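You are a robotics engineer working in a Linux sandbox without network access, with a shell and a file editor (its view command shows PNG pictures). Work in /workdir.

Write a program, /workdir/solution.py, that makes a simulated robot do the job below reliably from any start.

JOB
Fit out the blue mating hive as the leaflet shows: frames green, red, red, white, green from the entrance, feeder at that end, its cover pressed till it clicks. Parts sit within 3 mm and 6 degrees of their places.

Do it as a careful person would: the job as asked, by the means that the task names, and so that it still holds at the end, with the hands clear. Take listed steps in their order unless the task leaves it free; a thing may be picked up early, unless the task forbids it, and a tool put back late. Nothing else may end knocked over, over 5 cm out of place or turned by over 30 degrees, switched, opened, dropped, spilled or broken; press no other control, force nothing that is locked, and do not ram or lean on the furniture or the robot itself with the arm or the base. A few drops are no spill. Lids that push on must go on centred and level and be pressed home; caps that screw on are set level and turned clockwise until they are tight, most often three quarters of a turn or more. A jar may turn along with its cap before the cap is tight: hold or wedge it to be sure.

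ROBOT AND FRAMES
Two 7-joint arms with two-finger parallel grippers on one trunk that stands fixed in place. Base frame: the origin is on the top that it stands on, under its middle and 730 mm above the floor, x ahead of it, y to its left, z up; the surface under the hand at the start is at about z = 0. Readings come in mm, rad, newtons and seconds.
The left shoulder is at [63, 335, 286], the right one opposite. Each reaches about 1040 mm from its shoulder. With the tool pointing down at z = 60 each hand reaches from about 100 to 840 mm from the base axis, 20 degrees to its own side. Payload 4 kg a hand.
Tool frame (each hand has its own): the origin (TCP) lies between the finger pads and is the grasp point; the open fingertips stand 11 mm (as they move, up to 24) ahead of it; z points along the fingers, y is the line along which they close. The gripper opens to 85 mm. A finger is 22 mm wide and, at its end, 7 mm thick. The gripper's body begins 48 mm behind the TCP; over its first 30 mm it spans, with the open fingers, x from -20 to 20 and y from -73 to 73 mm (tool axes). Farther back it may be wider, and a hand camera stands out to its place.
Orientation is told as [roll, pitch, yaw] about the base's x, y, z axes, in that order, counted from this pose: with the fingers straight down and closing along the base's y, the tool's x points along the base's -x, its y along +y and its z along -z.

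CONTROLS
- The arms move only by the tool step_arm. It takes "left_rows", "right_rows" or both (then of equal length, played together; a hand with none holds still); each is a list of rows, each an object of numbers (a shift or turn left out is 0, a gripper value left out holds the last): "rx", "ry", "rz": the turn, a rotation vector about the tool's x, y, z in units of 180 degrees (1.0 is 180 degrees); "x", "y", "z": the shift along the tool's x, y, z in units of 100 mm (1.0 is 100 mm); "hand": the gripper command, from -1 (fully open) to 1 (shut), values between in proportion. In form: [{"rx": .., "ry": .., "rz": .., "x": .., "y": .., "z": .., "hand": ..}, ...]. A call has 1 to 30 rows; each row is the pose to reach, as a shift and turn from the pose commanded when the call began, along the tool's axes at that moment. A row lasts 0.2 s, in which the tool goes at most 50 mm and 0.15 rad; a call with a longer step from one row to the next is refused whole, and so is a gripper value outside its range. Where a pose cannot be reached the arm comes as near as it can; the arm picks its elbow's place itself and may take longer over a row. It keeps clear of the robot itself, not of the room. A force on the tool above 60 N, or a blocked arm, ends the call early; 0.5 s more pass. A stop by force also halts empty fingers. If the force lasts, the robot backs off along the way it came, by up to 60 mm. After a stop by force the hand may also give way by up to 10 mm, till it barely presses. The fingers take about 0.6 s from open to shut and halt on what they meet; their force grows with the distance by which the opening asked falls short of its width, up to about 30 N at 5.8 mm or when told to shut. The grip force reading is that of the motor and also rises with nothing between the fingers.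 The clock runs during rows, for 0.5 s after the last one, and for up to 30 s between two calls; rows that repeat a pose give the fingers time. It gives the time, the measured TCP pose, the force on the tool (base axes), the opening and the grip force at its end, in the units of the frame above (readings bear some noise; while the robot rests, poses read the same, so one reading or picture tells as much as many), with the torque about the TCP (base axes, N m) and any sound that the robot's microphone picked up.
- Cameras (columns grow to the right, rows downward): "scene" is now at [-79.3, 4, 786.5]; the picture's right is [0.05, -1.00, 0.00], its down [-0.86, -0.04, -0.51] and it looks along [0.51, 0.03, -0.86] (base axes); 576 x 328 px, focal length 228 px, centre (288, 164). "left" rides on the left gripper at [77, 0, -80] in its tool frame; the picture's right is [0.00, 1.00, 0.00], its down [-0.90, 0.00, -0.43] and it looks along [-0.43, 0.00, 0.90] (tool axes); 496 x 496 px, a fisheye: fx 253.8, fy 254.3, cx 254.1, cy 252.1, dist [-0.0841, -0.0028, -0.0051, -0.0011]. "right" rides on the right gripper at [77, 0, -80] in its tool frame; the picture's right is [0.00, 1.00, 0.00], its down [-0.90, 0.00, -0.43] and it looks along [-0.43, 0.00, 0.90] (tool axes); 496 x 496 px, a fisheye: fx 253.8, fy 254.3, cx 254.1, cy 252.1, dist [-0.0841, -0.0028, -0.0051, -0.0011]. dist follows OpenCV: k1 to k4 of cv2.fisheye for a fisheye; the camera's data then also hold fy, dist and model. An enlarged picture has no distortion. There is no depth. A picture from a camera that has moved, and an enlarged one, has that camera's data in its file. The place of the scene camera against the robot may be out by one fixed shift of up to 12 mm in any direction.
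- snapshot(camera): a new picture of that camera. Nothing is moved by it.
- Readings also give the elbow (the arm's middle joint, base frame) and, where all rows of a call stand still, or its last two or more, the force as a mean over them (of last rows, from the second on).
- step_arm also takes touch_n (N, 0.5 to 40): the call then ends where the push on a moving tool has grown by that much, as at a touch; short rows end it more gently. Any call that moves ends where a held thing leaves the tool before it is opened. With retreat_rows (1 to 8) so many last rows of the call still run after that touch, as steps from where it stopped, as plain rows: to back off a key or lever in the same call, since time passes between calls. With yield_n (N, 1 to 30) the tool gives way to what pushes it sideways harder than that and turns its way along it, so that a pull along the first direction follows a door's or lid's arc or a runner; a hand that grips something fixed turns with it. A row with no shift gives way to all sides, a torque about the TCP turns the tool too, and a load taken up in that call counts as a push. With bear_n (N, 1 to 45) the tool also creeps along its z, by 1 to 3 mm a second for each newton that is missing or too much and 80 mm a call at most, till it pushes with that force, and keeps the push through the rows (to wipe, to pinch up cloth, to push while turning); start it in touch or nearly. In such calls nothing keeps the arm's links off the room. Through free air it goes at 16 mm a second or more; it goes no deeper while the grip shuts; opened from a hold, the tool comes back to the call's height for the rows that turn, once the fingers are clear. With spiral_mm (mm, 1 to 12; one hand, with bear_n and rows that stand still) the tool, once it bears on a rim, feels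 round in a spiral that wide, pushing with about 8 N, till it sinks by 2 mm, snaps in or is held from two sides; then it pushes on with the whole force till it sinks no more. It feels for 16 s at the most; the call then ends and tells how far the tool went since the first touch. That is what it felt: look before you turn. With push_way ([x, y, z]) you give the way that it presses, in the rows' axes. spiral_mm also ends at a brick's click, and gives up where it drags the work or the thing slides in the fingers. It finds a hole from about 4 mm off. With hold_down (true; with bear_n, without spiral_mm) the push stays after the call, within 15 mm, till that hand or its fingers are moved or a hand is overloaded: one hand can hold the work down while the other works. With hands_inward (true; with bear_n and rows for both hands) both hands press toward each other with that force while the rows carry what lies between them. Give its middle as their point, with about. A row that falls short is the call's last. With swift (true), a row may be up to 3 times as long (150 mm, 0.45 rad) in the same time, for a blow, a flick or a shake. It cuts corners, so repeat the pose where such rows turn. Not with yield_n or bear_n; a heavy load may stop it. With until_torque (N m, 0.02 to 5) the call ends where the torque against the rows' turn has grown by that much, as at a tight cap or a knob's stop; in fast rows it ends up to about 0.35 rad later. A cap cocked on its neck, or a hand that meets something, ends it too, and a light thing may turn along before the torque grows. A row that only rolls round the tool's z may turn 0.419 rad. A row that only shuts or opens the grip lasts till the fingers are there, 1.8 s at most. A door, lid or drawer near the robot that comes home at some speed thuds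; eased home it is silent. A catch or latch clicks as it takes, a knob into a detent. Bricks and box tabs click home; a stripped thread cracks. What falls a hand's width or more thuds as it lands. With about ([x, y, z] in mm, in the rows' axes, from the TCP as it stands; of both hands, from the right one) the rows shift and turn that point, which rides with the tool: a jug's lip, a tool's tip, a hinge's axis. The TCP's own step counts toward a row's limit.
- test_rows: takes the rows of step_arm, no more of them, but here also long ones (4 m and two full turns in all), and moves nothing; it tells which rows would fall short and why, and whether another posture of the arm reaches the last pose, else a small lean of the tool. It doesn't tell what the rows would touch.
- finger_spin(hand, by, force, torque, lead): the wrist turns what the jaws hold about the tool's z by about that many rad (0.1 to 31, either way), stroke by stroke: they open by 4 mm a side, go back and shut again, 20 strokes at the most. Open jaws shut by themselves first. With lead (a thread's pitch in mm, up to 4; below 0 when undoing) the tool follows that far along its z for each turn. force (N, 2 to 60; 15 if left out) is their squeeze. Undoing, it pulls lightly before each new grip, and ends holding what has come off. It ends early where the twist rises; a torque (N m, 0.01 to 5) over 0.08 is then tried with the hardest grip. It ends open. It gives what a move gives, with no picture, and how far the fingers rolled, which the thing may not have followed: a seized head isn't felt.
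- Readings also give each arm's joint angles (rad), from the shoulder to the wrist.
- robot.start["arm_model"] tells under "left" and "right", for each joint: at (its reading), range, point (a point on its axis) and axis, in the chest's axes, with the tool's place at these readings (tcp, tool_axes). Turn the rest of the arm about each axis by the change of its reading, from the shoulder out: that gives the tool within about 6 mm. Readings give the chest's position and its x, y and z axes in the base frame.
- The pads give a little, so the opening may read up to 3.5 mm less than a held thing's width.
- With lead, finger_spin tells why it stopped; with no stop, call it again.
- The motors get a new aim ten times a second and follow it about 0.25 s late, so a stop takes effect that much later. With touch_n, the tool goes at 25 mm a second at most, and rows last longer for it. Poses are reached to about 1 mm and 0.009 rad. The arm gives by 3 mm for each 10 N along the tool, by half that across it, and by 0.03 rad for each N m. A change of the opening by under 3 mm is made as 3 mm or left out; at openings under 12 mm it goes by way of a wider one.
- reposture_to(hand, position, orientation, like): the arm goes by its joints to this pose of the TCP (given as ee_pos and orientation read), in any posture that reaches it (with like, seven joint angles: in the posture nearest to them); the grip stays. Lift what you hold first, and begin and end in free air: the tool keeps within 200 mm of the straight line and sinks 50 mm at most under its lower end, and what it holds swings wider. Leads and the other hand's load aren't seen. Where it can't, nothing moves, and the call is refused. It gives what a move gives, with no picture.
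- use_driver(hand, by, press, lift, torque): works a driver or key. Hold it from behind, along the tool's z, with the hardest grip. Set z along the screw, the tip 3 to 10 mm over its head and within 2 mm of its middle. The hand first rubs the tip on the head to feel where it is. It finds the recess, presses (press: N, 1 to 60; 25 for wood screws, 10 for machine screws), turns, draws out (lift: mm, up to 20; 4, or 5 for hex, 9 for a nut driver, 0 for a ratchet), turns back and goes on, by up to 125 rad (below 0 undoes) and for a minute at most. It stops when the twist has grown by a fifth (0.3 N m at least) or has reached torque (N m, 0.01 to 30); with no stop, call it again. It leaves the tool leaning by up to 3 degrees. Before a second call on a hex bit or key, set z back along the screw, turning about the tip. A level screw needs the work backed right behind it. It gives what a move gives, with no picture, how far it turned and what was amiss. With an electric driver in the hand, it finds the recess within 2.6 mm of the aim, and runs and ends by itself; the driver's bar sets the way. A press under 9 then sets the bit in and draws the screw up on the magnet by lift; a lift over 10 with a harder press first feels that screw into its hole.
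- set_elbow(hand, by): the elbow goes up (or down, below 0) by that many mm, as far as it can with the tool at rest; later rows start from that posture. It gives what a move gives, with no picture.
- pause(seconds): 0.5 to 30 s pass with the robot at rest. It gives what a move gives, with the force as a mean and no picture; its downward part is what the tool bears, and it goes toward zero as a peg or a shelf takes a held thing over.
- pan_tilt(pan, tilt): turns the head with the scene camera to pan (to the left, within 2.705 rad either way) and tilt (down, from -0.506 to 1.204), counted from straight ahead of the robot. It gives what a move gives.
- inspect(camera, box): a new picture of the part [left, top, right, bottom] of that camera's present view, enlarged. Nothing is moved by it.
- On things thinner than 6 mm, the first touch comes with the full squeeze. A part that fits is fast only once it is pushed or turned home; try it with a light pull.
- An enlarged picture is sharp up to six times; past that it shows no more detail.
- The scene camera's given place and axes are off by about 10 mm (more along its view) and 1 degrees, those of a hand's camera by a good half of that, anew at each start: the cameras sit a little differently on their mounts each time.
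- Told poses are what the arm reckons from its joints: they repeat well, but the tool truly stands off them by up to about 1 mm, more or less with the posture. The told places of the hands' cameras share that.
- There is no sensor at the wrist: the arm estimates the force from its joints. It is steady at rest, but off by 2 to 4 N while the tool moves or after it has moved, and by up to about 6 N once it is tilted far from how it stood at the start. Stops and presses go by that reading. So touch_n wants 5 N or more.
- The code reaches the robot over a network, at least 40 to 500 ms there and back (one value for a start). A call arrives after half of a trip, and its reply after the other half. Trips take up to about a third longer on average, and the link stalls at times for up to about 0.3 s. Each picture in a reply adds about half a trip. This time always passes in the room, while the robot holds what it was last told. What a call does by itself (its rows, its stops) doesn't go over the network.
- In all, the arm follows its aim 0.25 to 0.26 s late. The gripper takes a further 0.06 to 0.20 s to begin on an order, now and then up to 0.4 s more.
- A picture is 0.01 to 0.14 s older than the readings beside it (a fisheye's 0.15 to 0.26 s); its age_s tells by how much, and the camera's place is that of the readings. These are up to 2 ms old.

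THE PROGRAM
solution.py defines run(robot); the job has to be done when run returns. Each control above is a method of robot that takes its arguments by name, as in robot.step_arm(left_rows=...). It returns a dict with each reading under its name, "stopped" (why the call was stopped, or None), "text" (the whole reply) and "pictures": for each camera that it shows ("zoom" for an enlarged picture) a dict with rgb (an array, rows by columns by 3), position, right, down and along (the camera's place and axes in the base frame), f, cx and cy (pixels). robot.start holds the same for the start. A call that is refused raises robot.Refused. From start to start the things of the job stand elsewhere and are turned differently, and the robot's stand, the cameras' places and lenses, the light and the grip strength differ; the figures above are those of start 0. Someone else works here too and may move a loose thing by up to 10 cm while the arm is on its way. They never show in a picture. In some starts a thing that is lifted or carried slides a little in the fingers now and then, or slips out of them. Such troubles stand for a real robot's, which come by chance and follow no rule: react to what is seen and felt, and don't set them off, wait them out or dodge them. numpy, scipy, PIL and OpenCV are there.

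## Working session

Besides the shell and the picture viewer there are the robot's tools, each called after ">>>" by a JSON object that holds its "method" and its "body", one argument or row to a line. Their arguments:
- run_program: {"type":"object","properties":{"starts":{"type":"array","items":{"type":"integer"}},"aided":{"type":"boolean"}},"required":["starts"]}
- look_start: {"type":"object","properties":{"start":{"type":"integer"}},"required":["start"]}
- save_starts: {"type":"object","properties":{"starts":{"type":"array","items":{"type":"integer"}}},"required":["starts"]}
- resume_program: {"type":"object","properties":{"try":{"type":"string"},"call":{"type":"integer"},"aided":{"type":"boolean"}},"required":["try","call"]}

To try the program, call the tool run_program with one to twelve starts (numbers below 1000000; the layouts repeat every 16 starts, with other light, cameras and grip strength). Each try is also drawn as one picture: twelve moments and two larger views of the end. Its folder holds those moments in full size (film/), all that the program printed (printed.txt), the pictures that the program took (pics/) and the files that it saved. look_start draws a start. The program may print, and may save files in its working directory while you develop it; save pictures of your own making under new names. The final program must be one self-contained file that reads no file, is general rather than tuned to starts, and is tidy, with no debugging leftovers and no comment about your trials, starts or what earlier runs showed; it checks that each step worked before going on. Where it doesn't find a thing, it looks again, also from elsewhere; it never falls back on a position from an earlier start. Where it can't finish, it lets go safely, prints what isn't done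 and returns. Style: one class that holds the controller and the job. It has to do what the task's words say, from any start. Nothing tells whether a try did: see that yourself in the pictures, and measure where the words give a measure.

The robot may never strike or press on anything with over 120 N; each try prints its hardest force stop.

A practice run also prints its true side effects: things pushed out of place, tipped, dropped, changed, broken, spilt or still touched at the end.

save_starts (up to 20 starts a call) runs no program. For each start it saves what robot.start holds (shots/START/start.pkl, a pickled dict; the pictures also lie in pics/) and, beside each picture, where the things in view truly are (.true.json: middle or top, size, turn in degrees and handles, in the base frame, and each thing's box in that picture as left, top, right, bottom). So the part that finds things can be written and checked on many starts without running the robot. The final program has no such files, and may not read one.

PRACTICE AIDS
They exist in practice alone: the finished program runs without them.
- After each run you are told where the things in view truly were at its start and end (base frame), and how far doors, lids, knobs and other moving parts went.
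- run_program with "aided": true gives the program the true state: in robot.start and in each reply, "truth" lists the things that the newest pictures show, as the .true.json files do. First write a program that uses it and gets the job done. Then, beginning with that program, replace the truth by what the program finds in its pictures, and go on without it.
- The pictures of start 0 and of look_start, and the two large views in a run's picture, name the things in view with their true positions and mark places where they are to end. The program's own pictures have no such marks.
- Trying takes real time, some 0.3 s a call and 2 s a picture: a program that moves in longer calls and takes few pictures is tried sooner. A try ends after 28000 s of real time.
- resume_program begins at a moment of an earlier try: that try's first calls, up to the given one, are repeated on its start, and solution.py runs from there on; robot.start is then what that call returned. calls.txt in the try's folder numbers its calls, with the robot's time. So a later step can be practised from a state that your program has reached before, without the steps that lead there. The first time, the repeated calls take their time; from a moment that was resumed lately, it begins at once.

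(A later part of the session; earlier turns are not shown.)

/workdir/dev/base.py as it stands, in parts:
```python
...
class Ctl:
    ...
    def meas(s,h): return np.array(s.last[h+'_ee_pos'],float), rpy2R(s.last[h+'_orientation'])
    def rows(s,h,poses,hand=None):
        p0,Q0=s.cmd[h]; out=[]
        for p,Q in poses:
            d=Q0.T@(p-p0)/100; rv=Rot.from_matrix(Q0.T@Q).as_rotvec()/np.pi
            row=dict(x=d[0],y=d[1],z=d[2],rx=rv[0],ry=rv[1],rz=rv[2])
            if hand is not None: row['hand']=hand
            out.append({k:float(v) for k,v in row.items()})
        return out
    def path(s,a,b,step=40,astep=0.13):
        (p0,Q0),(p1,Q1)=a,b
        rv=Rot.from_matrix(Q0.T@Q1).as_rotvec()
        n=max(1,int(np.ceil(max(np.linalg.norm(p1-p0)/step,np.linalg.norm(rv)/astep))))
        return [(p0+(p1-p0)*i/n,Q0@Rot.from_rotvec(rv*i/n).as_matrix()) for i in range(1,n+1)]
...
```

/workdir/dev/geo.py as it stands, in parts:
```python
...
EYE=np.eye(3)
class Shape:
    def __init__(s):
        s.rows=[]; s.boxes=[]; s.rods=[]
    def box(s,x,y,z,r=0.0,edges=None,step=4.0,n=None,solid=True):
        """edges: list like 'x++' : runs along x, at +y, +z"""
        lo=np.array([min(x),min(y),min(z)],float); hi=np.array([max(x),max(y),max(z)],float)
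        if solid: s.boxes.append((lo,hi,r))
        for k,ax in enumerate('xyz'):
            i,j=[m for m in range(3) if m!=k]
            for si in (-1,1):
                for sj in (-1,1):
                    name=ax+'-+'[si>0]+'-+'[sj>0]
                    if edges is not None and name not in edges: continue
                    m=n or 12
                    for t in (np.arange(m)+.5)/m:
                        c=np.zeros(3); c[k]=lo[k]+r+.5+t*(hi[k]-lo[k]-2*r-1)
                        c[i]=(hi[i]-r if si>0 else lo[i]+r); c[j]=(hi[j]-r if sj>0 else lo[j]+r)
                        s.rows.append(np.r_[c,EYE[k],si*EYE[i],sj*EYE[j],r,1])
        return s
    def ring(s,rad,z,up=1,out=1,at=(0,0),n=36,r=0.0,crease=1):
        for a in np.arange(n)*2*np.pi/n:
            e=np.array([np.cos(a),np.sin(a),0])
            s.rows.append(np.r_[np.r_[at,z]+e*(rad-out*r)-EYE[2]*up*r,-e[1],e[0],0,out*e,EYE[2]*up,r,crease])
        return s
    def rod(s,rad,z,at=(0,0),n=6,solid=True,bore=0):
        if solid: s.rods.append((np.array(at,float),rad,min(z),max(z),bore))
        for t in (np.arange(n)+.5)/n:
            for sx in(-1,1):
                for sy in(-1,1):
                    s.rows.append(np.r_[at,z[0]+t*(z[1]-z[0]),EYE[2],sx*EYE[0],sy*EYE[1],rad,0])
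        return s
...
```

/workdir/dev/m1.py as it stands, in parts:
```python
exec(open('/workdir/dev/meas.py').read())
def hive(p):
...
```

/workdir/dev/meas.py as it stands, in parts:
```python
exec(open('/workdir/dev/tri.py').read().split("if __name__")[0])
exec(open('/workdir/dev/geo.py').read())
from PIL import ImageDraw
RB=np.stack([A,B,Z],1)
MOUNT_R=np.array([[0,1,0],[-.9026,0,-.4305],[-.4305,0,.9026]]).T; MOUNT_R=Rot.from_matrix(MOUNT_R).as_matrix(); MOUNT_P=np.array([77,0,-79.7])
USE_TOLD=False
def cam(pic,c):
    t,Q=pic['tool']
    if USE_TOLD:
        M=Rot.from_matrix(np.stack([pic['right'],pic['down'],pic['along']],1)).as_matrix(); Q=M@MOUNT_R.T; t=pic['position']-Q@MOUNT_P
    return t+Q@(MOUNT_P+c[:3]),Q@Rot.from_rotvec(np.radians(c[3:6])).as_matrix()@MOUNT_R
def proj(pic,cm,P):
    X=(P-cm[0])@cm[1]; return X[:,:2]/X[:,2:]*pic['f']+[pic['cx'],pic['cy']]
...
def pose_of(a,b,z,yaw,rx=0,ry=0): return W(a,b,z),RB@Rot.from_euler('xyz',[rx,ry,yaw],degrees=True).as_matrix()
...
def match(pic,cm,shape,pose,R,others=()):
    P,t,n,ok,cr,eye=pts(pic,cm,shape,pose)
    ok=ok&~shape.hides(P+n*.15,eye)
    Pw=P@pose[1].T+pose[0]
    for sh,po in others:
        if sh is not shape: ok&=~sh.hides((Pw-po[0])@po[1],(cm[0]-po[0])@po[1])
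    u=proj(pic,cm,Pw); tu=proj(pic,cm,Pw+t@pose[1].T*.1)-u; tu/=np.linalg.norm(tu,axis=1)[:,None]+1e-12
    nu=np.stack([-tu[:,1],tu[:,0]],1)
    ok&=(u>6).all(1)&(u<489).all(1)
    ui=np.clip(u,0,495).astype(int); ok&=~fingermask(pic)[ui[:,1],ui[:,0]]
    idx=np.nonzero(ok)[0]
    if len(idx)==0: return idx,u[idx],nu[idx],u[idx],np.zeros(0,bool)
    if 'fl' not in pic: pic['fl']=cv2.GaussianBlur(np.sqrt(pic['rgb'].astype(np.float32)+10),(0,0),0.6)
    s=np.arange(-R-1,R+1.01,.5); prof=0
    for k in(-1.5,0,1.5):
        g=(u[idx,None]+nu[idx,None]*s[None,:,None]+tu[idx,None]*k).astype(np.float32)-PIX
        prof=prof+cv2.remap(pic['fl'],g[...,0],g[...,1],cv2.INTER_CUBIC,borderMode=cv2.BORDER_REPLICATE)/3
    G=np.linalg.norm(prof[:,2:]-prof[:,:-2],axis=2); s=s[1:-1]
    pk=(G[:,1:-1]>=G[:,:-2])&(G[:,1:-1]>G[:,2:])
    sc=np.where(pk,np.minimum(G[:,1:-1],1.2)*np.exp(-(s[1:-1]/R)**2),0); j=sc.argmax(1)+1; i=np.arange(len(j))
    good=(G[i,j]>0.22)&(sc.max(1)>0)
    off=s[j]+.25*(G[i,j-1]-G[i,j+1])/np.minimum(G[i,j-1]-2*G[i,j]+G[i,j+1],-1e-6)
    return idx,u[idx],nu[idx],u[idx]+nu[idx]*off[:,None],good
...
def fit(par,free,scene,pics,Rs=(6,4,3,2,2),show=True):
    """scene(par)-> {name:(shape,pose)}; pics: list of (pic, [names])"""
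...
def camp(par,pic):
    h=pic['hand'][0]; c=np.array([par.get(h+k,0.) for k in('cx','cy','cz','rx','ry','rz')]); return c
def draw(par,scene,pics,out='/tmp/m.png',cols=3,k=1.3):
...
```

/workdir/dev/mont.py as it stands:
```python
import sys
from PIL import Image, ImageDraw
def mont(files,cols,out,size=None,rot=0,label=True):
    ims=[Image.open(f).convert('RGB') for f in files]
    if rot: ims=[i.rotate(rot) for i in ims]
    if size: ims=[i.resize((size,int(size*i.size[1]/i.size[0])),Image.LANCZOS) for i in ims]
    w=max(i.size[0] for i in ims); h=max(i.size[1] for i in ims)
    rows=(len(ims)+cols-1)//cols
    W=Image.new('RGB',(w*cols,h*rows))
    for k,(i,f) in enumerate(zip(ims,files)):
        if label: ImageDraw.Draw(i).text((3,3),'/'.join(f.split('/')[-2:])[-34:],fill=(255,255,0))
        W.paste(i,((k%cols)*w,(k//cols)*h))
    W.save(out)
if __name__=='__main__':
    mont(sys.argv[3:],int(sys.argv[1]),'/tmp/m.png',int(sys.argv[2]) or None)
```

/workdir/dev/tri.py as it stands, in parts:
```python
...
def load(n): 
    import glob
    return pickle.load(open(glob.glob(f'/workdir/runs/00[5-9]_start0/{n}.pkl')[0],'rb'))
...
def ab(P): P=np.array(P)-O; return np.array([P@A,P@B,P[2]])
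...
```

```bash
cd /workdir; python3 - <<'E'
s=open('dev/geo.py').read()
s=s.replace("s.rows=[]; s.boxes=[]; s.rods=[]","s.rows=[]; s.boxes=[]; s.rods=[]; s.key=np.zeros(3)")
s=s.replace("sj*EYE[j],r,1])","sj*EYE[j],r,1,s.key])").replace("r,crease])","r,crease,s.key])").replace("rad,0])","rad,0,s.key])")
s=s.replace("    def box(","    def k(s,*v):\n        s.key=np.array(v,float); return s\n    def line(s,a,b,n1,n2,n=12,r=0,crease=1):\n        a,b,n1,n2=map(lambda v:np.array(v,float),(a,b,n1,n2)); n1/=np.linalg.norm(n1); n2/=np.linalg.norm(n2)\n        for t in (np.arange(n)+.5)/n: s.rows.append(np.r_[a+t*(b-a),(b-a)/np.linalg.norm(b-a),n1,n2,r,crease,s.key])\n        return s\n    def box(")
open('dev/geo.py','w').write(s)
s=open('dev/meas.py').read()
s=s.replace("    pk=(G","""    key=np.array(shape.rows)[idx,14:17]*(~cr[idx])[:,None]
    sg=np.sign(((proj(pic,cm,Pw+n@pose[1].T*.1)-u)*nu).sum(1))[idx]
    L=(np.log(prof)*2*key[:,None]).sum(2); L=np.pad(L,((0,0),(3,3)),'edge'); K=(L[:,:-8]-L[:,8:])*sg[:,None]
    gate=np.where(abs(key).sum(1)[:,None]>0,np.clip((K-.08)/.15,0,1),1)
    pk=(G""").replace("np.minimum(G[:,1:-1],1.2)*","np.minimum(G[:,1:-1],1.2)*gate[:,1:-1]*").replace("(sc.max(1)>0)","(sc.max(1)>0.02)")
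s=s.replace("""    if USE_TOLD:
        M=Rot.from_matrix(np.stack([pic['right'],pic['down'],pic['along']],1)).as_matrix(); Q=M@MOUNT_R.T; t=pic['position']-Q@MOUNT_P
""","""    if 'M' not in pic: pic['M']=Rot.from_matrix(np.stack([pic['right'],pic['down'],pic['along']],1)).as_matrix()
    if MODE>=1: Q=pic['M']@MOUNT_R.T
    if MODE==2: t=pic['position']-Q@MOUNT_P
""").replace("USE_TOLD=False","MODE=0")
s+='''
def tri(par,obs):
    """obs: list of (picname,(u,v)) -> point in board axes"""
    S=np.zeros((3,3)); b=np.zeros(3); L=[]
    for n,uv in obs:
        pic=load(n); cm=cam(pic,camp(par,pic)); d=cm[1]@np.array([(uv[0]-pic['cx'])/pic['f'],(uv[1]-pic['cy'])/pic['f'],1]); d/=np.linalg.norm(d)
        Pm=np.eye(3)-np.outer(d,d); S+=Pm; b+=Pm@cm[0]
    return ab(np.linalg.solve(S,b))
def onplane(par,n,uv,axis,val):
    pic=load(n); cm=cam(pic,camp(par,pic)); d=RB.T@cm[1]@np.array([(uv[0]-pic['cx'])/pic['f'],(uv[1]-pic['cy'])/pic['f'],1]); o=ab(cm[0])
    return o+d*(val-o[axis])/d[axis]
BLUE=(-1,0,1); WOOD=(1,0,-1); RED=(1,-1,0); GREEN=(-.5,1,-.5); YELLOW=(0,1,-1); WHITE=(0,0,1); ANY=(0,0,0)
'''
open('dev/meas.py','w').write(s)
E
cat > dev/m3.py <<'E'
exec(open('/workdir/dev/meas.py').read())
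def hive(p):
    s=Shape(); X,Y,H,t=p['X'],p['Y'],p['H'],p['t']
    for sg,c in((-1,'-'),(1,'+')):
        s.k(*BLUE).box((sg*X,sg*(X-t)),(-Y,Y),(p['Lz'],H),.0,['y'+c+'+'],n=24)
        s.box((-X,X),(sg*Y,sg*(Y-t)),(p['Lz'],H),.0,['x'+c+'+'],n=20)
        s.k(*WOOD).box((sg*(X-1),sg*p['RX']),(-p['RY'],p['RY']),(p['Rz0'],p['Rz1']),1.5,['y'+c+'+','y'+c+'-','x++','x-+'],n=10)
    s.box((-p['LX'],p['LX']),(-Y,p['LY']),(0,p['Lz']),1.5,['x++','y++','y-+'],n=20)
    s.k(*BLUE).box((-X,X),(-Y,Y),(p['Lz'],H),.0,['z++','z+-','z-+','z--'],solid=False)
    s.rows=[np.r_[r[:13],0,r[14:]] for r in s.rows]
    return s
scene=lambda p:{'hive':(hive(p),pose_of(p['ha'],p['hb'],12,p['hyaw']))}
if __name__=='__main__':
 for MODE in (0,1,2):
    par=pickle.load(open('/tmp/par_r0.pkl','rb')); par.update(lcx=0,lcy=0,lcz=0,lrx=0.8,lry=0,lrz=-.5)
    pr=[(load(n+'0'),['hive']) for n in 'Ra Rb Rc Rd Re Rf Rg Rh Ri Rj Rk'.split()]+[(load(n+'_hive'),['hive']) for n in 'ghijlm']
    pl=[(load(n+'0'),['hive']) for n in 'La Lb Lc Ld Le Lf Lg'.split()]
    fr=['r'+k for k in('cx','cy','cz','rx','ry','rz')]; fl=['l'+k for k in('cx','cy','cz','rx','ry','rz')]
    print('MODE',MODE)
    fit(par,fr+['ha','hb','hyaw','X','Y','LY','RY','Rz0'],scene,pr,(6,4,3,2,2,2))
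    fit(par,fl,scene,pl,(14,10,8,6,4,3,2,2))
    fit(par,fl+['ha','hb','hyaw','X','Y'],scene,pl,(3,2,2))
    fit(par,fr+fl+['ha','hb','hyaw','X','Y'],scene,pl+pr,(3,2,2))
    pickle.dump(par,open(f'/tmp/par_{MODE}.pkl','wb'))
E
time python3 dev/m3.py | sed "s/'hive', //g"
```

```text
MODE 0
rcx=-0.96(0.05), rcy=-7.11(0.04), rcz=-5.20(0.09), rrx=-0.25(0.01), rry=-0.12(0.01), rrz=-0.00(0.02), ha=30.29(0.02), hb=-39.86(0.01), hyaw=0.06(0.02), X=76.83(0.02), Y=99.36(0.03), LY=130.12(0.05), RY=90.82(0.04), Rz0=94.94(0.18)
med res [(86, 0.16), (108, 0.14), (100, 0.12), (87, 0.41), (94, 0.21), (108, 0.18), (112, 0.14), (110, 0.1), (16, 0.08), (22, 0.24), (21, 0.61), (97, 0.5), (99, 0.06), (119, 0.34), (114, 0.39), (20, 1.09), (11, 0.12)]
lcx=0.53(0.10), lcy=-2.52(0.10), lcz=4.11(0.06), lrx=0.41(0.02), lry=0.28(0.02), lrz=-0.50(0.01)
med res [(100, 0.34), (109, 0.3), (110, 0.15), (89, 0.43), (100, 0.41), (110, 0.56), (114, 0.15)]
lcx=0.25(0.11), lcy=-2.82(0.14), lcz=4.06(0.09), lrx=0.25(0.02), lry=0.31(0.02), lrz=-0.36(0.08), ha=30.48(0.03), hb=-40.10(0.02), hyaw=-0.11(0.08), X=76.88(0.03), Y=99.36(0.04)
med res [(100, 0.12), (108, 0.12), (110, 0.14), (88, 0.24), (103, 0.1), (110, 0.23), (114, 0.19)]
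rcx=-0.85(0.04), rcy=-6.94(0.04), rcz=-5.19(0.05), rrx=-0.22(0.01), rry=-0.14(0.01), rrz=-0.01(0.01), lcx=0.38(0.10), lcy=-2.65(0.10), lcz=4.07(0.07), lrx=0.36(0.02), lry=0.30(0.02), lrz=-0.49(0.02), ha=30.37(0.01), hb=-39.94(0.01), hyaw=0.06(0.01), X=76.86(0.02), Y=99.35(0.02)
med res [(100, 0.25), (108, 0.19), (110, 0.13), (88, 0.31), (104, 0.26), (110, 0.48), (114, 0.17), (87, 0.1), (108, 0.13), (100, 0.07), (87, 0.46), (94, 0.19), (108, 0.16), (114, 0.26), (111, 0.06), (16, 0.12), (22, 0.15), (21, 0.6), (97, 0.53), (99, 0.09), (119, 0.37), (114, 0.47), (20, 1.23), (11, 0.23)]
MODE 1
rcx=-1.06(0.05), rcy=-6.98(0.04), rcz=-5.42(0.08), rrx=-0.26(0.01), rry=-0.10(0.01), rrz=0.01(0.02), ha=30.06(0.02), hb=-40.15(0.01), hyaw=-0.08(0.02), X=76.91(0.02), Y=99.42(0.03), LY=130.13(0.06), RY=90.86(0.04), Rz0=94.65(0.17)
med res [(87, 0.14), (107, 0.26), (99, 0.45), (87, 0.18), (94, 0.24), (108, 0.12), (113, 0.11), (110, 0.13), (16, 0.12), (21, 0.08), (20, 0.18), (97, 0.2), (99, 0.19), (119, 0.35), (113, 0.14), (19, 1.15), (11, 0.09)]
lcx=0.05(0.09), lcy=-2.63(0.10), lcz=3.84(0.06), lrx=0.35(0.02), lry=0.38(0.02), lrz=-0.47(0.01)
med res [(100, 0.16), (108, 0.16), (110, 0.11), (88, 0.35), (100, 0.38), (110, 0.18), (114, 0.1)]
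lcx=0.00(0.11), lcy=-2.74(0.14), lcz=3.98(0.09), lrx=0.30(0.02), lry=0.37(0.02), lrz=-0.44(0.07), ha=30.18(0.03), hb=-40.23(0.02), hyaw=-0.13(0.08), X=76.89(0.03), Y=99.36(0.04)
med res [(101, 0.09), (108, 0.11), (110, 0.15), (89, 0.24), (103, 0.19), (110, 0.13), (114, 0.07)]
rcx=-1.00(0.04), rcy=-6.90(0.04), rcz=-5.33(0.05), rrx=-0.24(0.01), rry=-0.12(0.01), rrz=0.00(0.01), lcx=0.03(0.10), lcy=-2.70(0.10), lcz=3.88(0.07), lrx=0.33(0.02), lry=0.37(0.02), lrz=-0.48(0.02), ha=30.12(0.01), hb=-40.18(0.01), hyaw=-0.07(0.01), X=76.91(0.01), Y=99.39(0.02)
med res [(101, 0.12), (108, 0.13), (110, 0.12), (88, 0.31), (102, 0.3), (110, 0.17), (114, 0.08), (87, 0.11), (107, 0.2), (99, 0.4), (87, 0.22), (94, 0.21), (108, 0.14), (113, 0.16), (110, 0.15), (16, 0.12), (21, 0.11), (21, 0.16), (97, 0.18), (98, 0.25), (119, 0.37), (113, 0.18), (19, 1.26), (11, 0.16)]
MODE 2
rcx=-0.84(0.05), rcy=-7.05(0.05), rcz=-5.24(0.09), rrx=-0.29(0.01), rry=-0.12(0.01), rrz=0.01(0.02), ha=29.22(0.02), hb=-39.84(0.01), hyaw=-0.10(0.02), X=76.95(0.02), Y=99.45(0.03), LY=130.24(0.06), RY=90.79(0.04), Rz0=94.69(0.17)
med res [(87, 0.3), (107, 0.23), (99, 0.15), (87, 0.26), (93, 0.13), (108, 0.19), (113, 0.07), (110, 0.18), (10, 0.36), (22, 0.14), (17, 0.13), (97, 0.41), (99, 0.29), (120, 0.34), (114, 0.33), (17, 0.96), (11, 0.27)]
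lcx=2.07(0.14), lcy=-3.65(0.13), lcz=3.53(0.09), lrx=0.31(0.02), lry=0.38(0.03), lrz=-0.43(0.02)
med res [(99, 0.18), (98, 1.41), (100, 0.29), (53, 1.34), (12, 0.57), (51, 0.91), (114, 0.09)]
lcx=0.30(0.11), lcy=-2.86(0.14), lcz=3.72(0.09), lrx=0.32(0.02), lry=0.34(0.02), lrz=-0.61(0.07), ha=30.47(0.03), hb=-41.78(0.02), hyaw=0.05(0.08), X=76.93(0.03), Y=99.38(0.04)
med res [(101, 0.06), (108, 0.13), (110, 0.16), (88, 0.13), (101, 0.25), (110, 0.15), (114, 0.06)]
rcx=2.53(0.08), rcy=-6.91(0.06), rcz=-7.06(0.08), rrx=-0.33(0.02), rry=-0.50(0.01), rrz=-0.00(0.02), lcx=0.03(0.10), lcy=-2.86(0.11), lcz=3.70(0.08), lrx=0.33(0.02), lry=0.39(0.02), lrz=-0.61(0.03), ha=30.46(0.02), hb=-41.65(0.02), hyaw=0.05(0.02), X=76.91(0.02), Y=99.31(0.03)
med res [(101, 0.07), (108, 0.12), (110, 0.23), (89, 0.2), (100, 0.36), (110, 0.13), (114, 0.05), (66, 0.95), (60, 0.24), (74, 0.48), (76, 0.88), (92, 0.27), (102, 0.28), (113, 0.39), (48, 0.3), (12, 0.46), (11, 1.05), (6, 0.16), (93, 0.37), (84, 0.67), (118, 0.52), (78, 0.87), (2, 2.29)]
real	0m11.071s
user	0m10.924s
sys	0m0.173s
```

```bash
cd /workdir; sed -i 's/^MODE=0/MODE=1/' dev/meas.py; cat > dev/m4.py <<'E'
exec(open('/workdir/dev/meas.py').read())
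par=pickle.load(open('/tmp/par_1.pkl','rb'))
H=np.array([30.1,-40.15,12])
def hp(n,uv,ax,val): return onplane(par,n,uv,ax,val+H[ax])-H
print('guides')
print(tri(par,[('Lh0',(97,318)),('Li0',(677-496,303))])-H, tri(par,[('Lh0',(156,312)),('Li0',(737-496,313))])-H)
print('wall pts',hp('Lh0',(126,335),1,99.5),hp('Lh0',(97,322),1,99.5),hp('Li0',(677-496,303),1,99.5),hp('Li0',(692-496,320),1,99.5), hp('Lh0',(393,429),1,99.5),hp('Lh0',(370,418),1,99.5))
print('entrance',hp('Lh0',(196,177),1,99.5),hp('Lh0',(196,225),1,99.5),hp('Lh0',(339,286),1,99.5),hp('Lh0',(339,238),1,99.5))
for n,uv in (('Lh0',(133,116)),('Lh0',(166,128)),('Lh0',(198,141)),('Lh0',(356,218)),('Lh0',(385,228)),('Lh0',(410,238)),('Lh0',(111,140))): print('foot',hp(n,uv,2,8))
print('spacers')
o=lambda x,y,c,r:(x-496*c,y-496*r)
for a,b in (((1335,709),(1828,688)),((1429,709),(1921,688)),((1346,709),(1841,688)),((1420,709),(1910,688)),((1348,743),(1841,741)),((1336,671),(1828,688)),((1181,706),(1676,688)),((1214,706),(1707,688)),((1179,743),(1672,741)),((1107,793),(1597,773)),((1129,771),(1622,750))):
    print(tri(par,[('Ri0',o(*a,2,1)),('Rj0',o(*b,3,1))])-H)
for x in (255,259,304,310,319,333): print('Rk',x,hp('Rk0',(x,1300-992),2,125))
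for y in (1063,1078,1086,1096,1125): print('Rky',y,hp('Rk0',(150,y-992),2,133),hp('Rk0',(150,y-992),2,125))
E
python3 dev/m4.py; cd runs/007_start0;  python3 ../../dev/mont.py 4 0 Rm0.png Rm1.png Rm2.png Rr0.png Rn0.png Rn1.png Rn2.png Rp0.png Ll0.png Ll1.png Ll2.png Ln0.png
```

```text
guides
[-32.4  100.73  49.74] [-25.5  108.05  49.54]
wall pts [-26.17  99.5   49.65] [-31.77  99.5   49.12] [-29.95  99.5   48.79] [-23.69  99.5   48.74] [32.35 99.5  49.68] [26.74 99.5  49.06]
entrance [-13.87  99.5    9.96] [-13.4   99.5   21.18] [20.46 99.5  21.67] [20.96 99.5   9.68]
foot [-31.58 105.64   8.  ]
foot [-24.93 106.31   8.  ]
foot [-18.13 106.65   8.  ]
foot [ 20.95 105.15   8.  ]
foot [ 27.92 105.94   8.  ]
foot [ 34.37 106.27   8.  ]
foot [-31.51  97.43   8.  ]
spacers
[-63.45  61.06 126.14]
[-63.44  45.44 126.26]
[-63.45  59.06 126.16]
[-63.43  47.12 126.24]
[-72.78  58.4  124.8 ]
[-64.9   60.11 115.04]
[-63.59  86.67 125.11]
[-63.58  81.3  125.15]
[-72.82  87.44 124.58]
[-76.76  99.49 132.55]
[-73.22  95.54 130.78]
Rk 255 [ 64.5   56.29 125.  ]
Rk 259 [ 65.2   56.28 125.  ]
Rk 304 [ 73.03  56.22 125.  ]
Rk 310 [ 74.07  56.21 125.  ]
Rk 319 [ 75.64  56.2  125.  ]
Rk 333 [ 78.08  56.17 125.  ]
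Rky 1063 [ 48.48  99.54 133.  ] [ 47.79  97.94 125.  ]
Rky 1078 [ 48.39  97.2  133.  ] [ 47.7  95.5 125. ]
Rky 1086 [ 48.34  95.94 133.  ] [ 47.65  94.18 125.  ]
Rky 1096 [ 48.28  94.37 133.  ] [ 47.59  92.53 125.  ]
Rky 1125 [ 48.11  89.73 133.  ] [ 47.41  87.69 125.  ]
```

View /tmp/m.png

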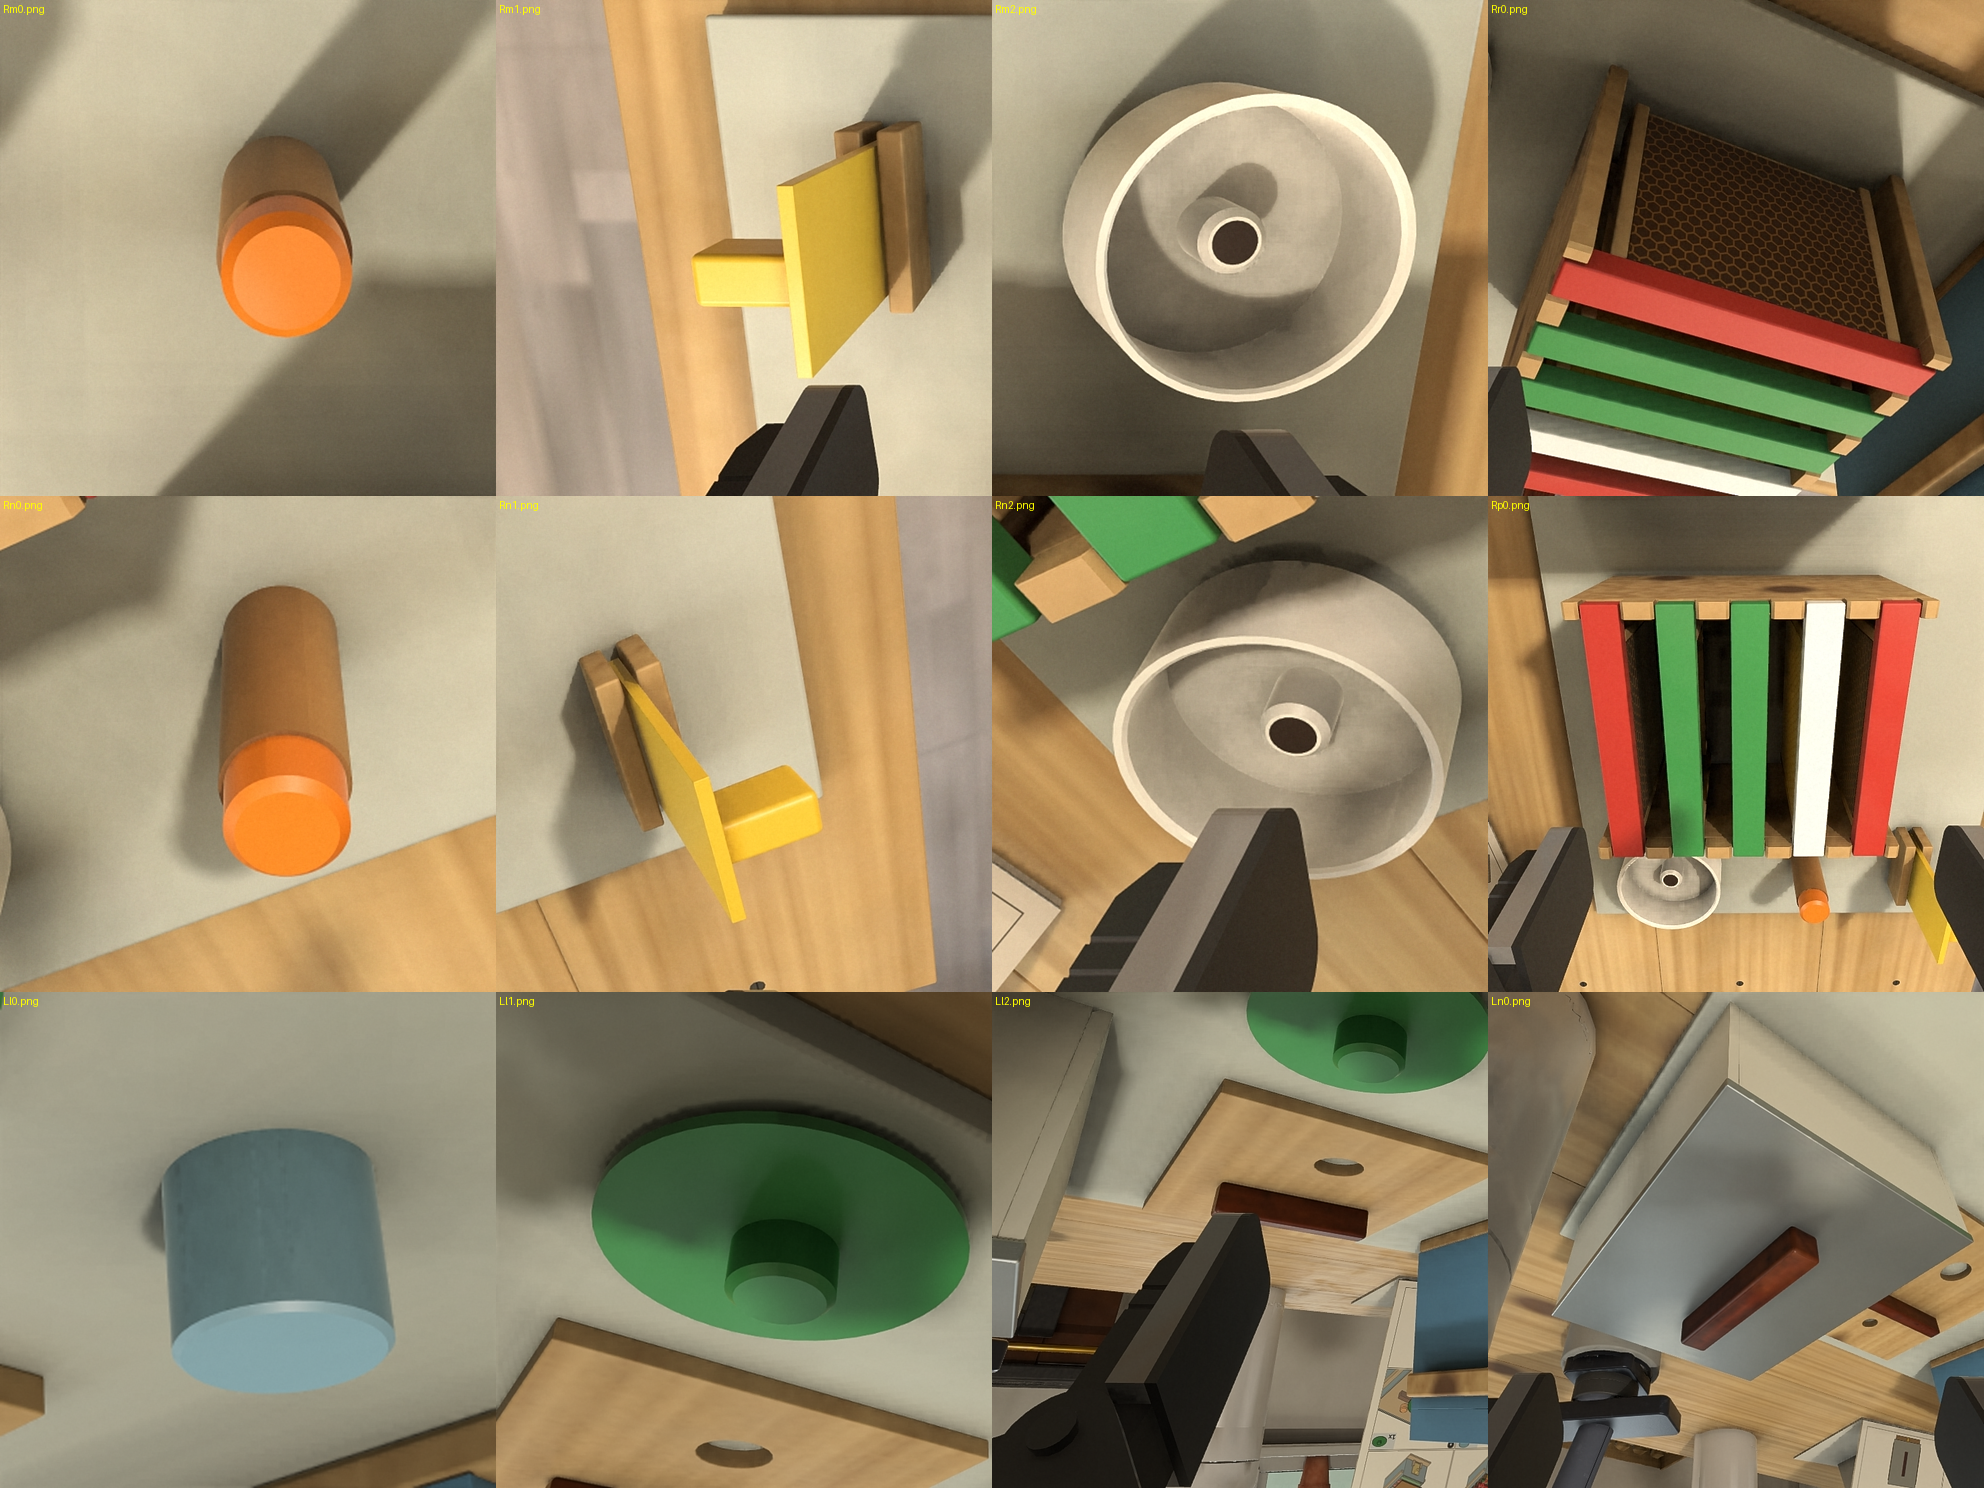

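```bash
cd /workdir; cat > dev/m5.py <<'E'
exec(open('/workdir/dev/meas.py').read())
par=pickle.load(open('/tmp/par_1.pkl','rb'))
o=lambda x,y,c,r:(x-496*c,y-496*r)
print('gate plate top corners (a+,back),(a-,back)',tri(par,[('Rm1',o(793,185,1,0)),('Rn1',o(734,922,1,1))]),tri(par,[('Rm1',o(812,377,1,0)),('Rn1',o(695,781,1,1))]))
print('front',tri(par,[('Rm1',o(778,186,1,0)),('Rn1',o(746,917,1,1))]),tri(par,[('Rm1',o(798,377,1,0)),('Rn1',o(709,776,1,1))]))
print('knob',tri(par,[('Rm1',o(694,258,1,0)),('Rn1',o(821,829,1,1))]),tri(par,[('Rm1',o(696,305,1,0)),('Rn1',o(817,792,1,1))]),tri(par,[('Rm1',o(708,239,1,0)),('c_gate',(310,375))]))
print('knob low',onplane(par,'Rn1',o(788,765,1,1),0,387.6))
print('holder',tri(par,[('Rm1',o(921,123,1,0)),('Rn1',o(645,830,1,1))]),tri(par,[('Rm1',o(889,311,1,0)),('Rn1',o(623,680,1,1))]))
print('cage',tri(par,[('Rm0',(287,278)),('Rn0',o(287,832,0,1))]))
print('feeder chim',tri(par,[('Rm2',o(1235,241,2,0)),('Rn2',o(1293,735,2,1))]))
print('crown hole',onplane(par,'n_crown',(177,252),2,18),onplane(par,'n_crown',(340,254),2,18),onplane(par,'n_crown',(97,131),2,18),onplane(par,'n_crown',(405,369),2,18),onplane(par,'n_crown',(270,179),2,37),onplane(par,'n_crown',(287,332),2,37))
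print('roof',onplane(par,'r_roof',(107,114),2,96),onplane(par,'r_roof',(355,368),2,96),onplane(par,'r_roof',(240,205),2,116),onplane(par,'r_roof',(266,344),2,116),tri(par,[('r_roof',(107,114)),('s_roof',(117,356))]))
print('frame',onplane(par,'Ro0',o(556,1290,1,2),1,49.3),onplane(par,'Ro0',o(583,1275,1,2),1,49.3),onplane(par,'Ro0',o(602,1274,1,2),1,49.3),onplane(par,'Ro0',o(640,1162,1,2),1,49.3),onplane(par,'Ro0',o(651,1162,1,2),1,49.3),onplane(par,'Ro0',o(877,1162,1,2),1,49.3))
E
python3 dev/m5.py
```

```text
gate plate top corners (a+,back),(a-,back) [420.36 104.93 101.23] [370.43 105.14 101.3 ]
front [420.09 108.47 101.15] [370.47 108.64 101.39]
knob [401.2  132.74  98.07] [388.92 133.46  98.46] [406.16 129.01  98.32]
knob low [387.6  131.98  84.52]
holder [427.58  92.3   33.55] [366.27 102.55  39.84]
cage [395.15  19.77  78.54]
feeder chim [395.31 -90.69  41.16]
crown hole [-164.39   -3.59   18.  ] [-164.58 -103.33   18.  ] [-91.98  44.29  18.  ] [-236.17 -145.71   18.  ] [-120.73  -59.1    37.  ] [-208.58  -70.19   37.  ]
roof [-449.85   68.32   96.  ] [-278.67 -145.35   96.  ] [-373.99   21.28  116.  ] [-355.45  -96.15  116.  ] [-449.74   68.42   96.29]
frame [169.01  49.3  118.75] [176.35  49.3  110.48] [183.02  49.3  109.9 ] [183.11  49.3   22.23] [188.49  49.3   22.23] [299.08  49.3   22.14]
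```

```bash
cd /workdir; cat > dev/m6.py <<'E'
exec(open('/workdir/dev/meas.py').read())
par=pickle.load(open('/tmp/par_1.pkl','rb'))
def cham(s,r,z,c,n=36):
    """top edge of a cylinder with chamfer c"""
    for a in np.arange(n)*2*np.pi/n:
        e=np.array([np.cos(a),np.sin(a),0]); t=[-e[1],e[0],0]; m=(e+EYE[2])/2**.5
        s.rows.append(np.r_[e*r+[0,0,z-c],t,e,m,0,0,s.key]); s.rows.append(np.r_[e*(r-c)+[0,0,z],t,m,EYE[2],0,1,s.key])
def gate(p):
    s=Shape().k(*YELLOW); s.box((-p['gw'],p['gw']),(0,p['gt']),(0,90),0); s.box((-p['kw'],p['kw']),(1,p['kl']),(p['k0'],p['k1']),1.5,[a+b+c for a in 'xyz' for b in '+-' for c in '+-' if not(a=='x' and b=='-') and not(a=='z' and c=='-')])
    s.boxes.append((np.array([-30,-9,0.]),np.array([30,-.5,28.]),0)); return s
def cage(p):
    s=Shape().k(1,-.5,-.5); s.rod(p['cr'],(64-p['ch'],64-p['cc'])); cham(s,p['cr'],64,p['cc']); s.ring(p['cr'],64-p['ch'],-1); return s
def feeder(p):
    s=Shape().k(*ANY); s.rod(p['fr'],(p['f0'],38),bore=p['fi']); s.ring(p['fr'],38,n=48); s.ring(p['fi'],38,1,-1,n=48); s.ring(p['fr'],p['f0'],-1,n=48); s.ring(p['dr'],p['dz'],n=16); s.ring(p['mr'],p['mz'],n=16); return s
def guard(p):
    s=Shape().k(*BLUE); s.rod(p['ur'],(0,25-p['uc'])); cham(s,p['ur'],25,p['uc']); s.ring(p['ur'],0,-1); return s
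def cover(p):
    s=Shape().k(*GREEN); s.rod(p['vr'],(p['v0'],p['v1']),n=1); s.ring(p['vr'],p['v1'],n=48); s.ring(p['vr'],p['v0'],-1,n=48); s.k(*ANY).rod(p['nr'],(p['v1'],19-p['nc']),n=3); cham(s,p['nr'],19,p['nc']); return s
def crown(p):
    s=Shape().k(*WOOD); s.box((-p['wx'],p['wx']),(-p['wy'],p['wy']),(0,p['wt']),0,[a+b+c for a in 'xy' for b in '+-' for c in '+-'])
    s.k(*ANY).ring(p['h1r'],p['wt'],1,-1,(0,p['h1y']),n=24).ring(p['h2r'],p['wt'],1,-1,(0,p['h2y']),n=16)
    s.k(*RED).box((-p['hx'],p['hx']),(p['hy']-p['hw'],p['hy']+p['hw']),(p['wt'],25),1.5,['x++','x-+','y++','y-+','z++','z+-','z-+','z--']); return s
def roof(p):
    s=Shape().k(*ANY); s.box((-p['ox'],p['ox']),(-p['oy'],p['oy']),(p['oz']-1,p['oz']),0,['x++','x-+','y++','y-+']); s.box((-p['ix'],p['ix']),(-p['iy'],p['iy']),(0,p['oz']-1),0,['x+-','x--','y+-','y--','z++','z+-','z-+','z--'])
    s.k(*RED).box((-p['ow'],p['ow']),(-p['ol'],p['ol']),(p['oz'],104),2,['x++','x-+','y++','y-+','z++','z+-','z-+','z--']); return s
par.update(gw=25,gt=3.5,kw=7,kl=29,k0=70,k1=87,ga=395.3,gb=105,gy=0,grx=0,gz=11.5,
 cr=11,ch=14,cc=1.5,ca=395.2,cb=19.8,cz=14.7,
 fr=40,fi=37,f0=6,dr=6,dz=25,mr=8.5,mz=23,fa=395.3,fb=-90.5,fz=16,
 ur=14,uc=1,ua=-109.6,ub=115,vr=41,v0=4,v1=7,nr=12,nc=1.5,va=-205,vb=115,
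 wx=72,wy=94.5,wt=6,h1r=12,h1y=47,h2r=7.5,h2y=-53,hx=45,hy=-14,hw=6,wa=-164.5,wb=-50.5,wyaw=0,
 ox=86,oy=108.5,oz=84,ix=85,iy=107.5,ow=10,ol=60,oa=-364.5,ob=-40,oyaw=0)
jobs=[('gate',lambda p:{'s':(gate(p),pose_of(p['ga'],p['gb'],p['gz'],p['gy'],p['grx']))},'Rm1 Rn1','gw gt kw kl k0 k1 ga gb gy grx gz'),
('cage',lambda p:{'s':(cage(p),pose_of(p['ca'],p['cb'],p['cz'],0))},'Rm0 Rn0','cr ch cc ca cb cz'),
('feeder',lambda p:{'s':(feeder(p),pose_of(p['fa'],p['fb'],p['fz'],0))},'Rm2 Rn2','fr fi f0 dr dz mr mz fa fb fz'),
('guard',lambda p:{'s':(guard(p),pose_of(p['ua'],p['ub'],12,0))},'Ll0 Lm1 p_guard q_guard','ur uc ua ub'),
('cover',lambda p:{'s':(cover(p),pose_of(p['va'],p['vb'],12,0))},'Ll1 Lm2 p_cover q_cover','vr v0 v1 nr nc va vb'),
('crown',lambda p:{'s':(crown(p),pose_of(p['wa'],p['wb'],12,p['wyaw']))},'Lm0 n_crown o_crown','wx wy wt h1r h1y h2r h2y hx hy hw wa wb wyaw'),
('roof',lambda p:{'s':(roof(p),pose_of(p['oa'],p['ob'],12,p['oyaw']))},'Ln0 Lo0 r_roof s_roof','ox oy oz ix iy ow ol oa ob oyaw')]
outs=[]
for nm,scene,pn,fr in jobs:
    pics=[(load(n),['s']) for n in pn.split()]
    if nm=='gate': pics+=[(load(n+'_gate'),['s']) for n in 'abc']
    if nm=='cage': pics+=[(load(n+'_cage'),['s']) for n in 'ab']
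    if nm=='feeder': pics+=[(load(n+'_feeder'),['s']) for n in 'ab']
    print(nm); fit(par,fr.split(),scene,pics,(10,8,6,4,3,3,2)); draw(par,scene,pics[:2],f'/tmp/o_{nm}.png',2,1); outs.append(f'/tmp/o_{nm}.png')
import sys; sys.path.insert(0,'dev'); from mont import mont; mont(outs,2,'/tmp/m.png')
E
python3 dev/m6.py
```

```text
gate
gw=24.92(0.01), gt=3.90(0.02), kw=6.89(0.01), kl=28.72(0.02), k0=70.33(0.05), k1=87.83(0.03), ga=395.25(0.01), gb=102.63(0.05), gy=-0.05(0.03), grx=-1.30(0.03), gz=11.87(0.02)
med res [('s', 121, 0.11), ('s', 136, 0.19), ('s', 102, 1.43), ('s', 112, 0.5), ('s', 137, 0.36)]
cage
cr=10.97(0.01), ch=14.10(0.06), cc=1.97(0.02), ca=395.26(0.01), cb=19.76(0.01), cz=15.12(0.02)
med res [('s', 68, 0.13), ('s', 77, 0.22), ('s', 31, 1.08), ('s', 71, 1.06)]
feeder
fr=40.07(0.01), fi=36.91(0.01), f0=7.13(0.06), dr=5.95(0.02), dz=27.11(0.05), mr=9.01(0.02), mz=24.93(0.05), fa=395.00(0.01), fb=-90.31(0.01), fz=14.85(0.03)
med res [('s', 145, 0.18), ('s', 123, 0.22), ('s', 116, 1.09), ('s', 128, 0.23)]
guard
ur=13.93(0.01), uc=0.90(0.02), ua=-109.64(0.01), ub=115.00(0.01)
med res [('s', 59, 0.22), ('s', 37, 1.39), ('s', 75, 0.74), ('s', 30, 0.7)]
cover
vr=40.92(0.01), v0=2.99(0.03), v1=6.03(0.02), nr=11.97(0.02), nc=2.00(0.03), va=-204.51(0.01), vb=115.13(0.01)
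med res [('s', 114, 0.37), ('s', 75, 1.13), ('s', 120, 0.61), ('s', 122, 0.1)]
crown
wx=71.92(0.04), wy=94.45(0.03), wt=6.92(0.06), h1r=12.81(0.03), h1y=46.78(0.06), h2r=7.59(0.04), h2y=-52.62(0.07), hx=44.69(0.02), hy=-14.05(0.04), hw=5.92(0.03), wa=-164.72(0.02), wb=-50.12(0.03), wyaw=-0.12(0.02)
med res [('s', 169, 0.24), ('s', 160, 0.35), ('s', 172, 0.13)]
roof
ox=85.64(0.04), oy=108.37(0.04), oz=82.87(0.05), ix=85.33(0.04), iy=107.51(0.03), ow=9.69(0.03), ol=59.62(0.03), oa=-364.98(0.02), ob=-40.25(0.02), oyaw=-0.06(0.02)
med res [('s', 179, 0.25), ('s', 152, 0.23), ('s', 154, 0.24), ('s', 156, 0.2)]
```

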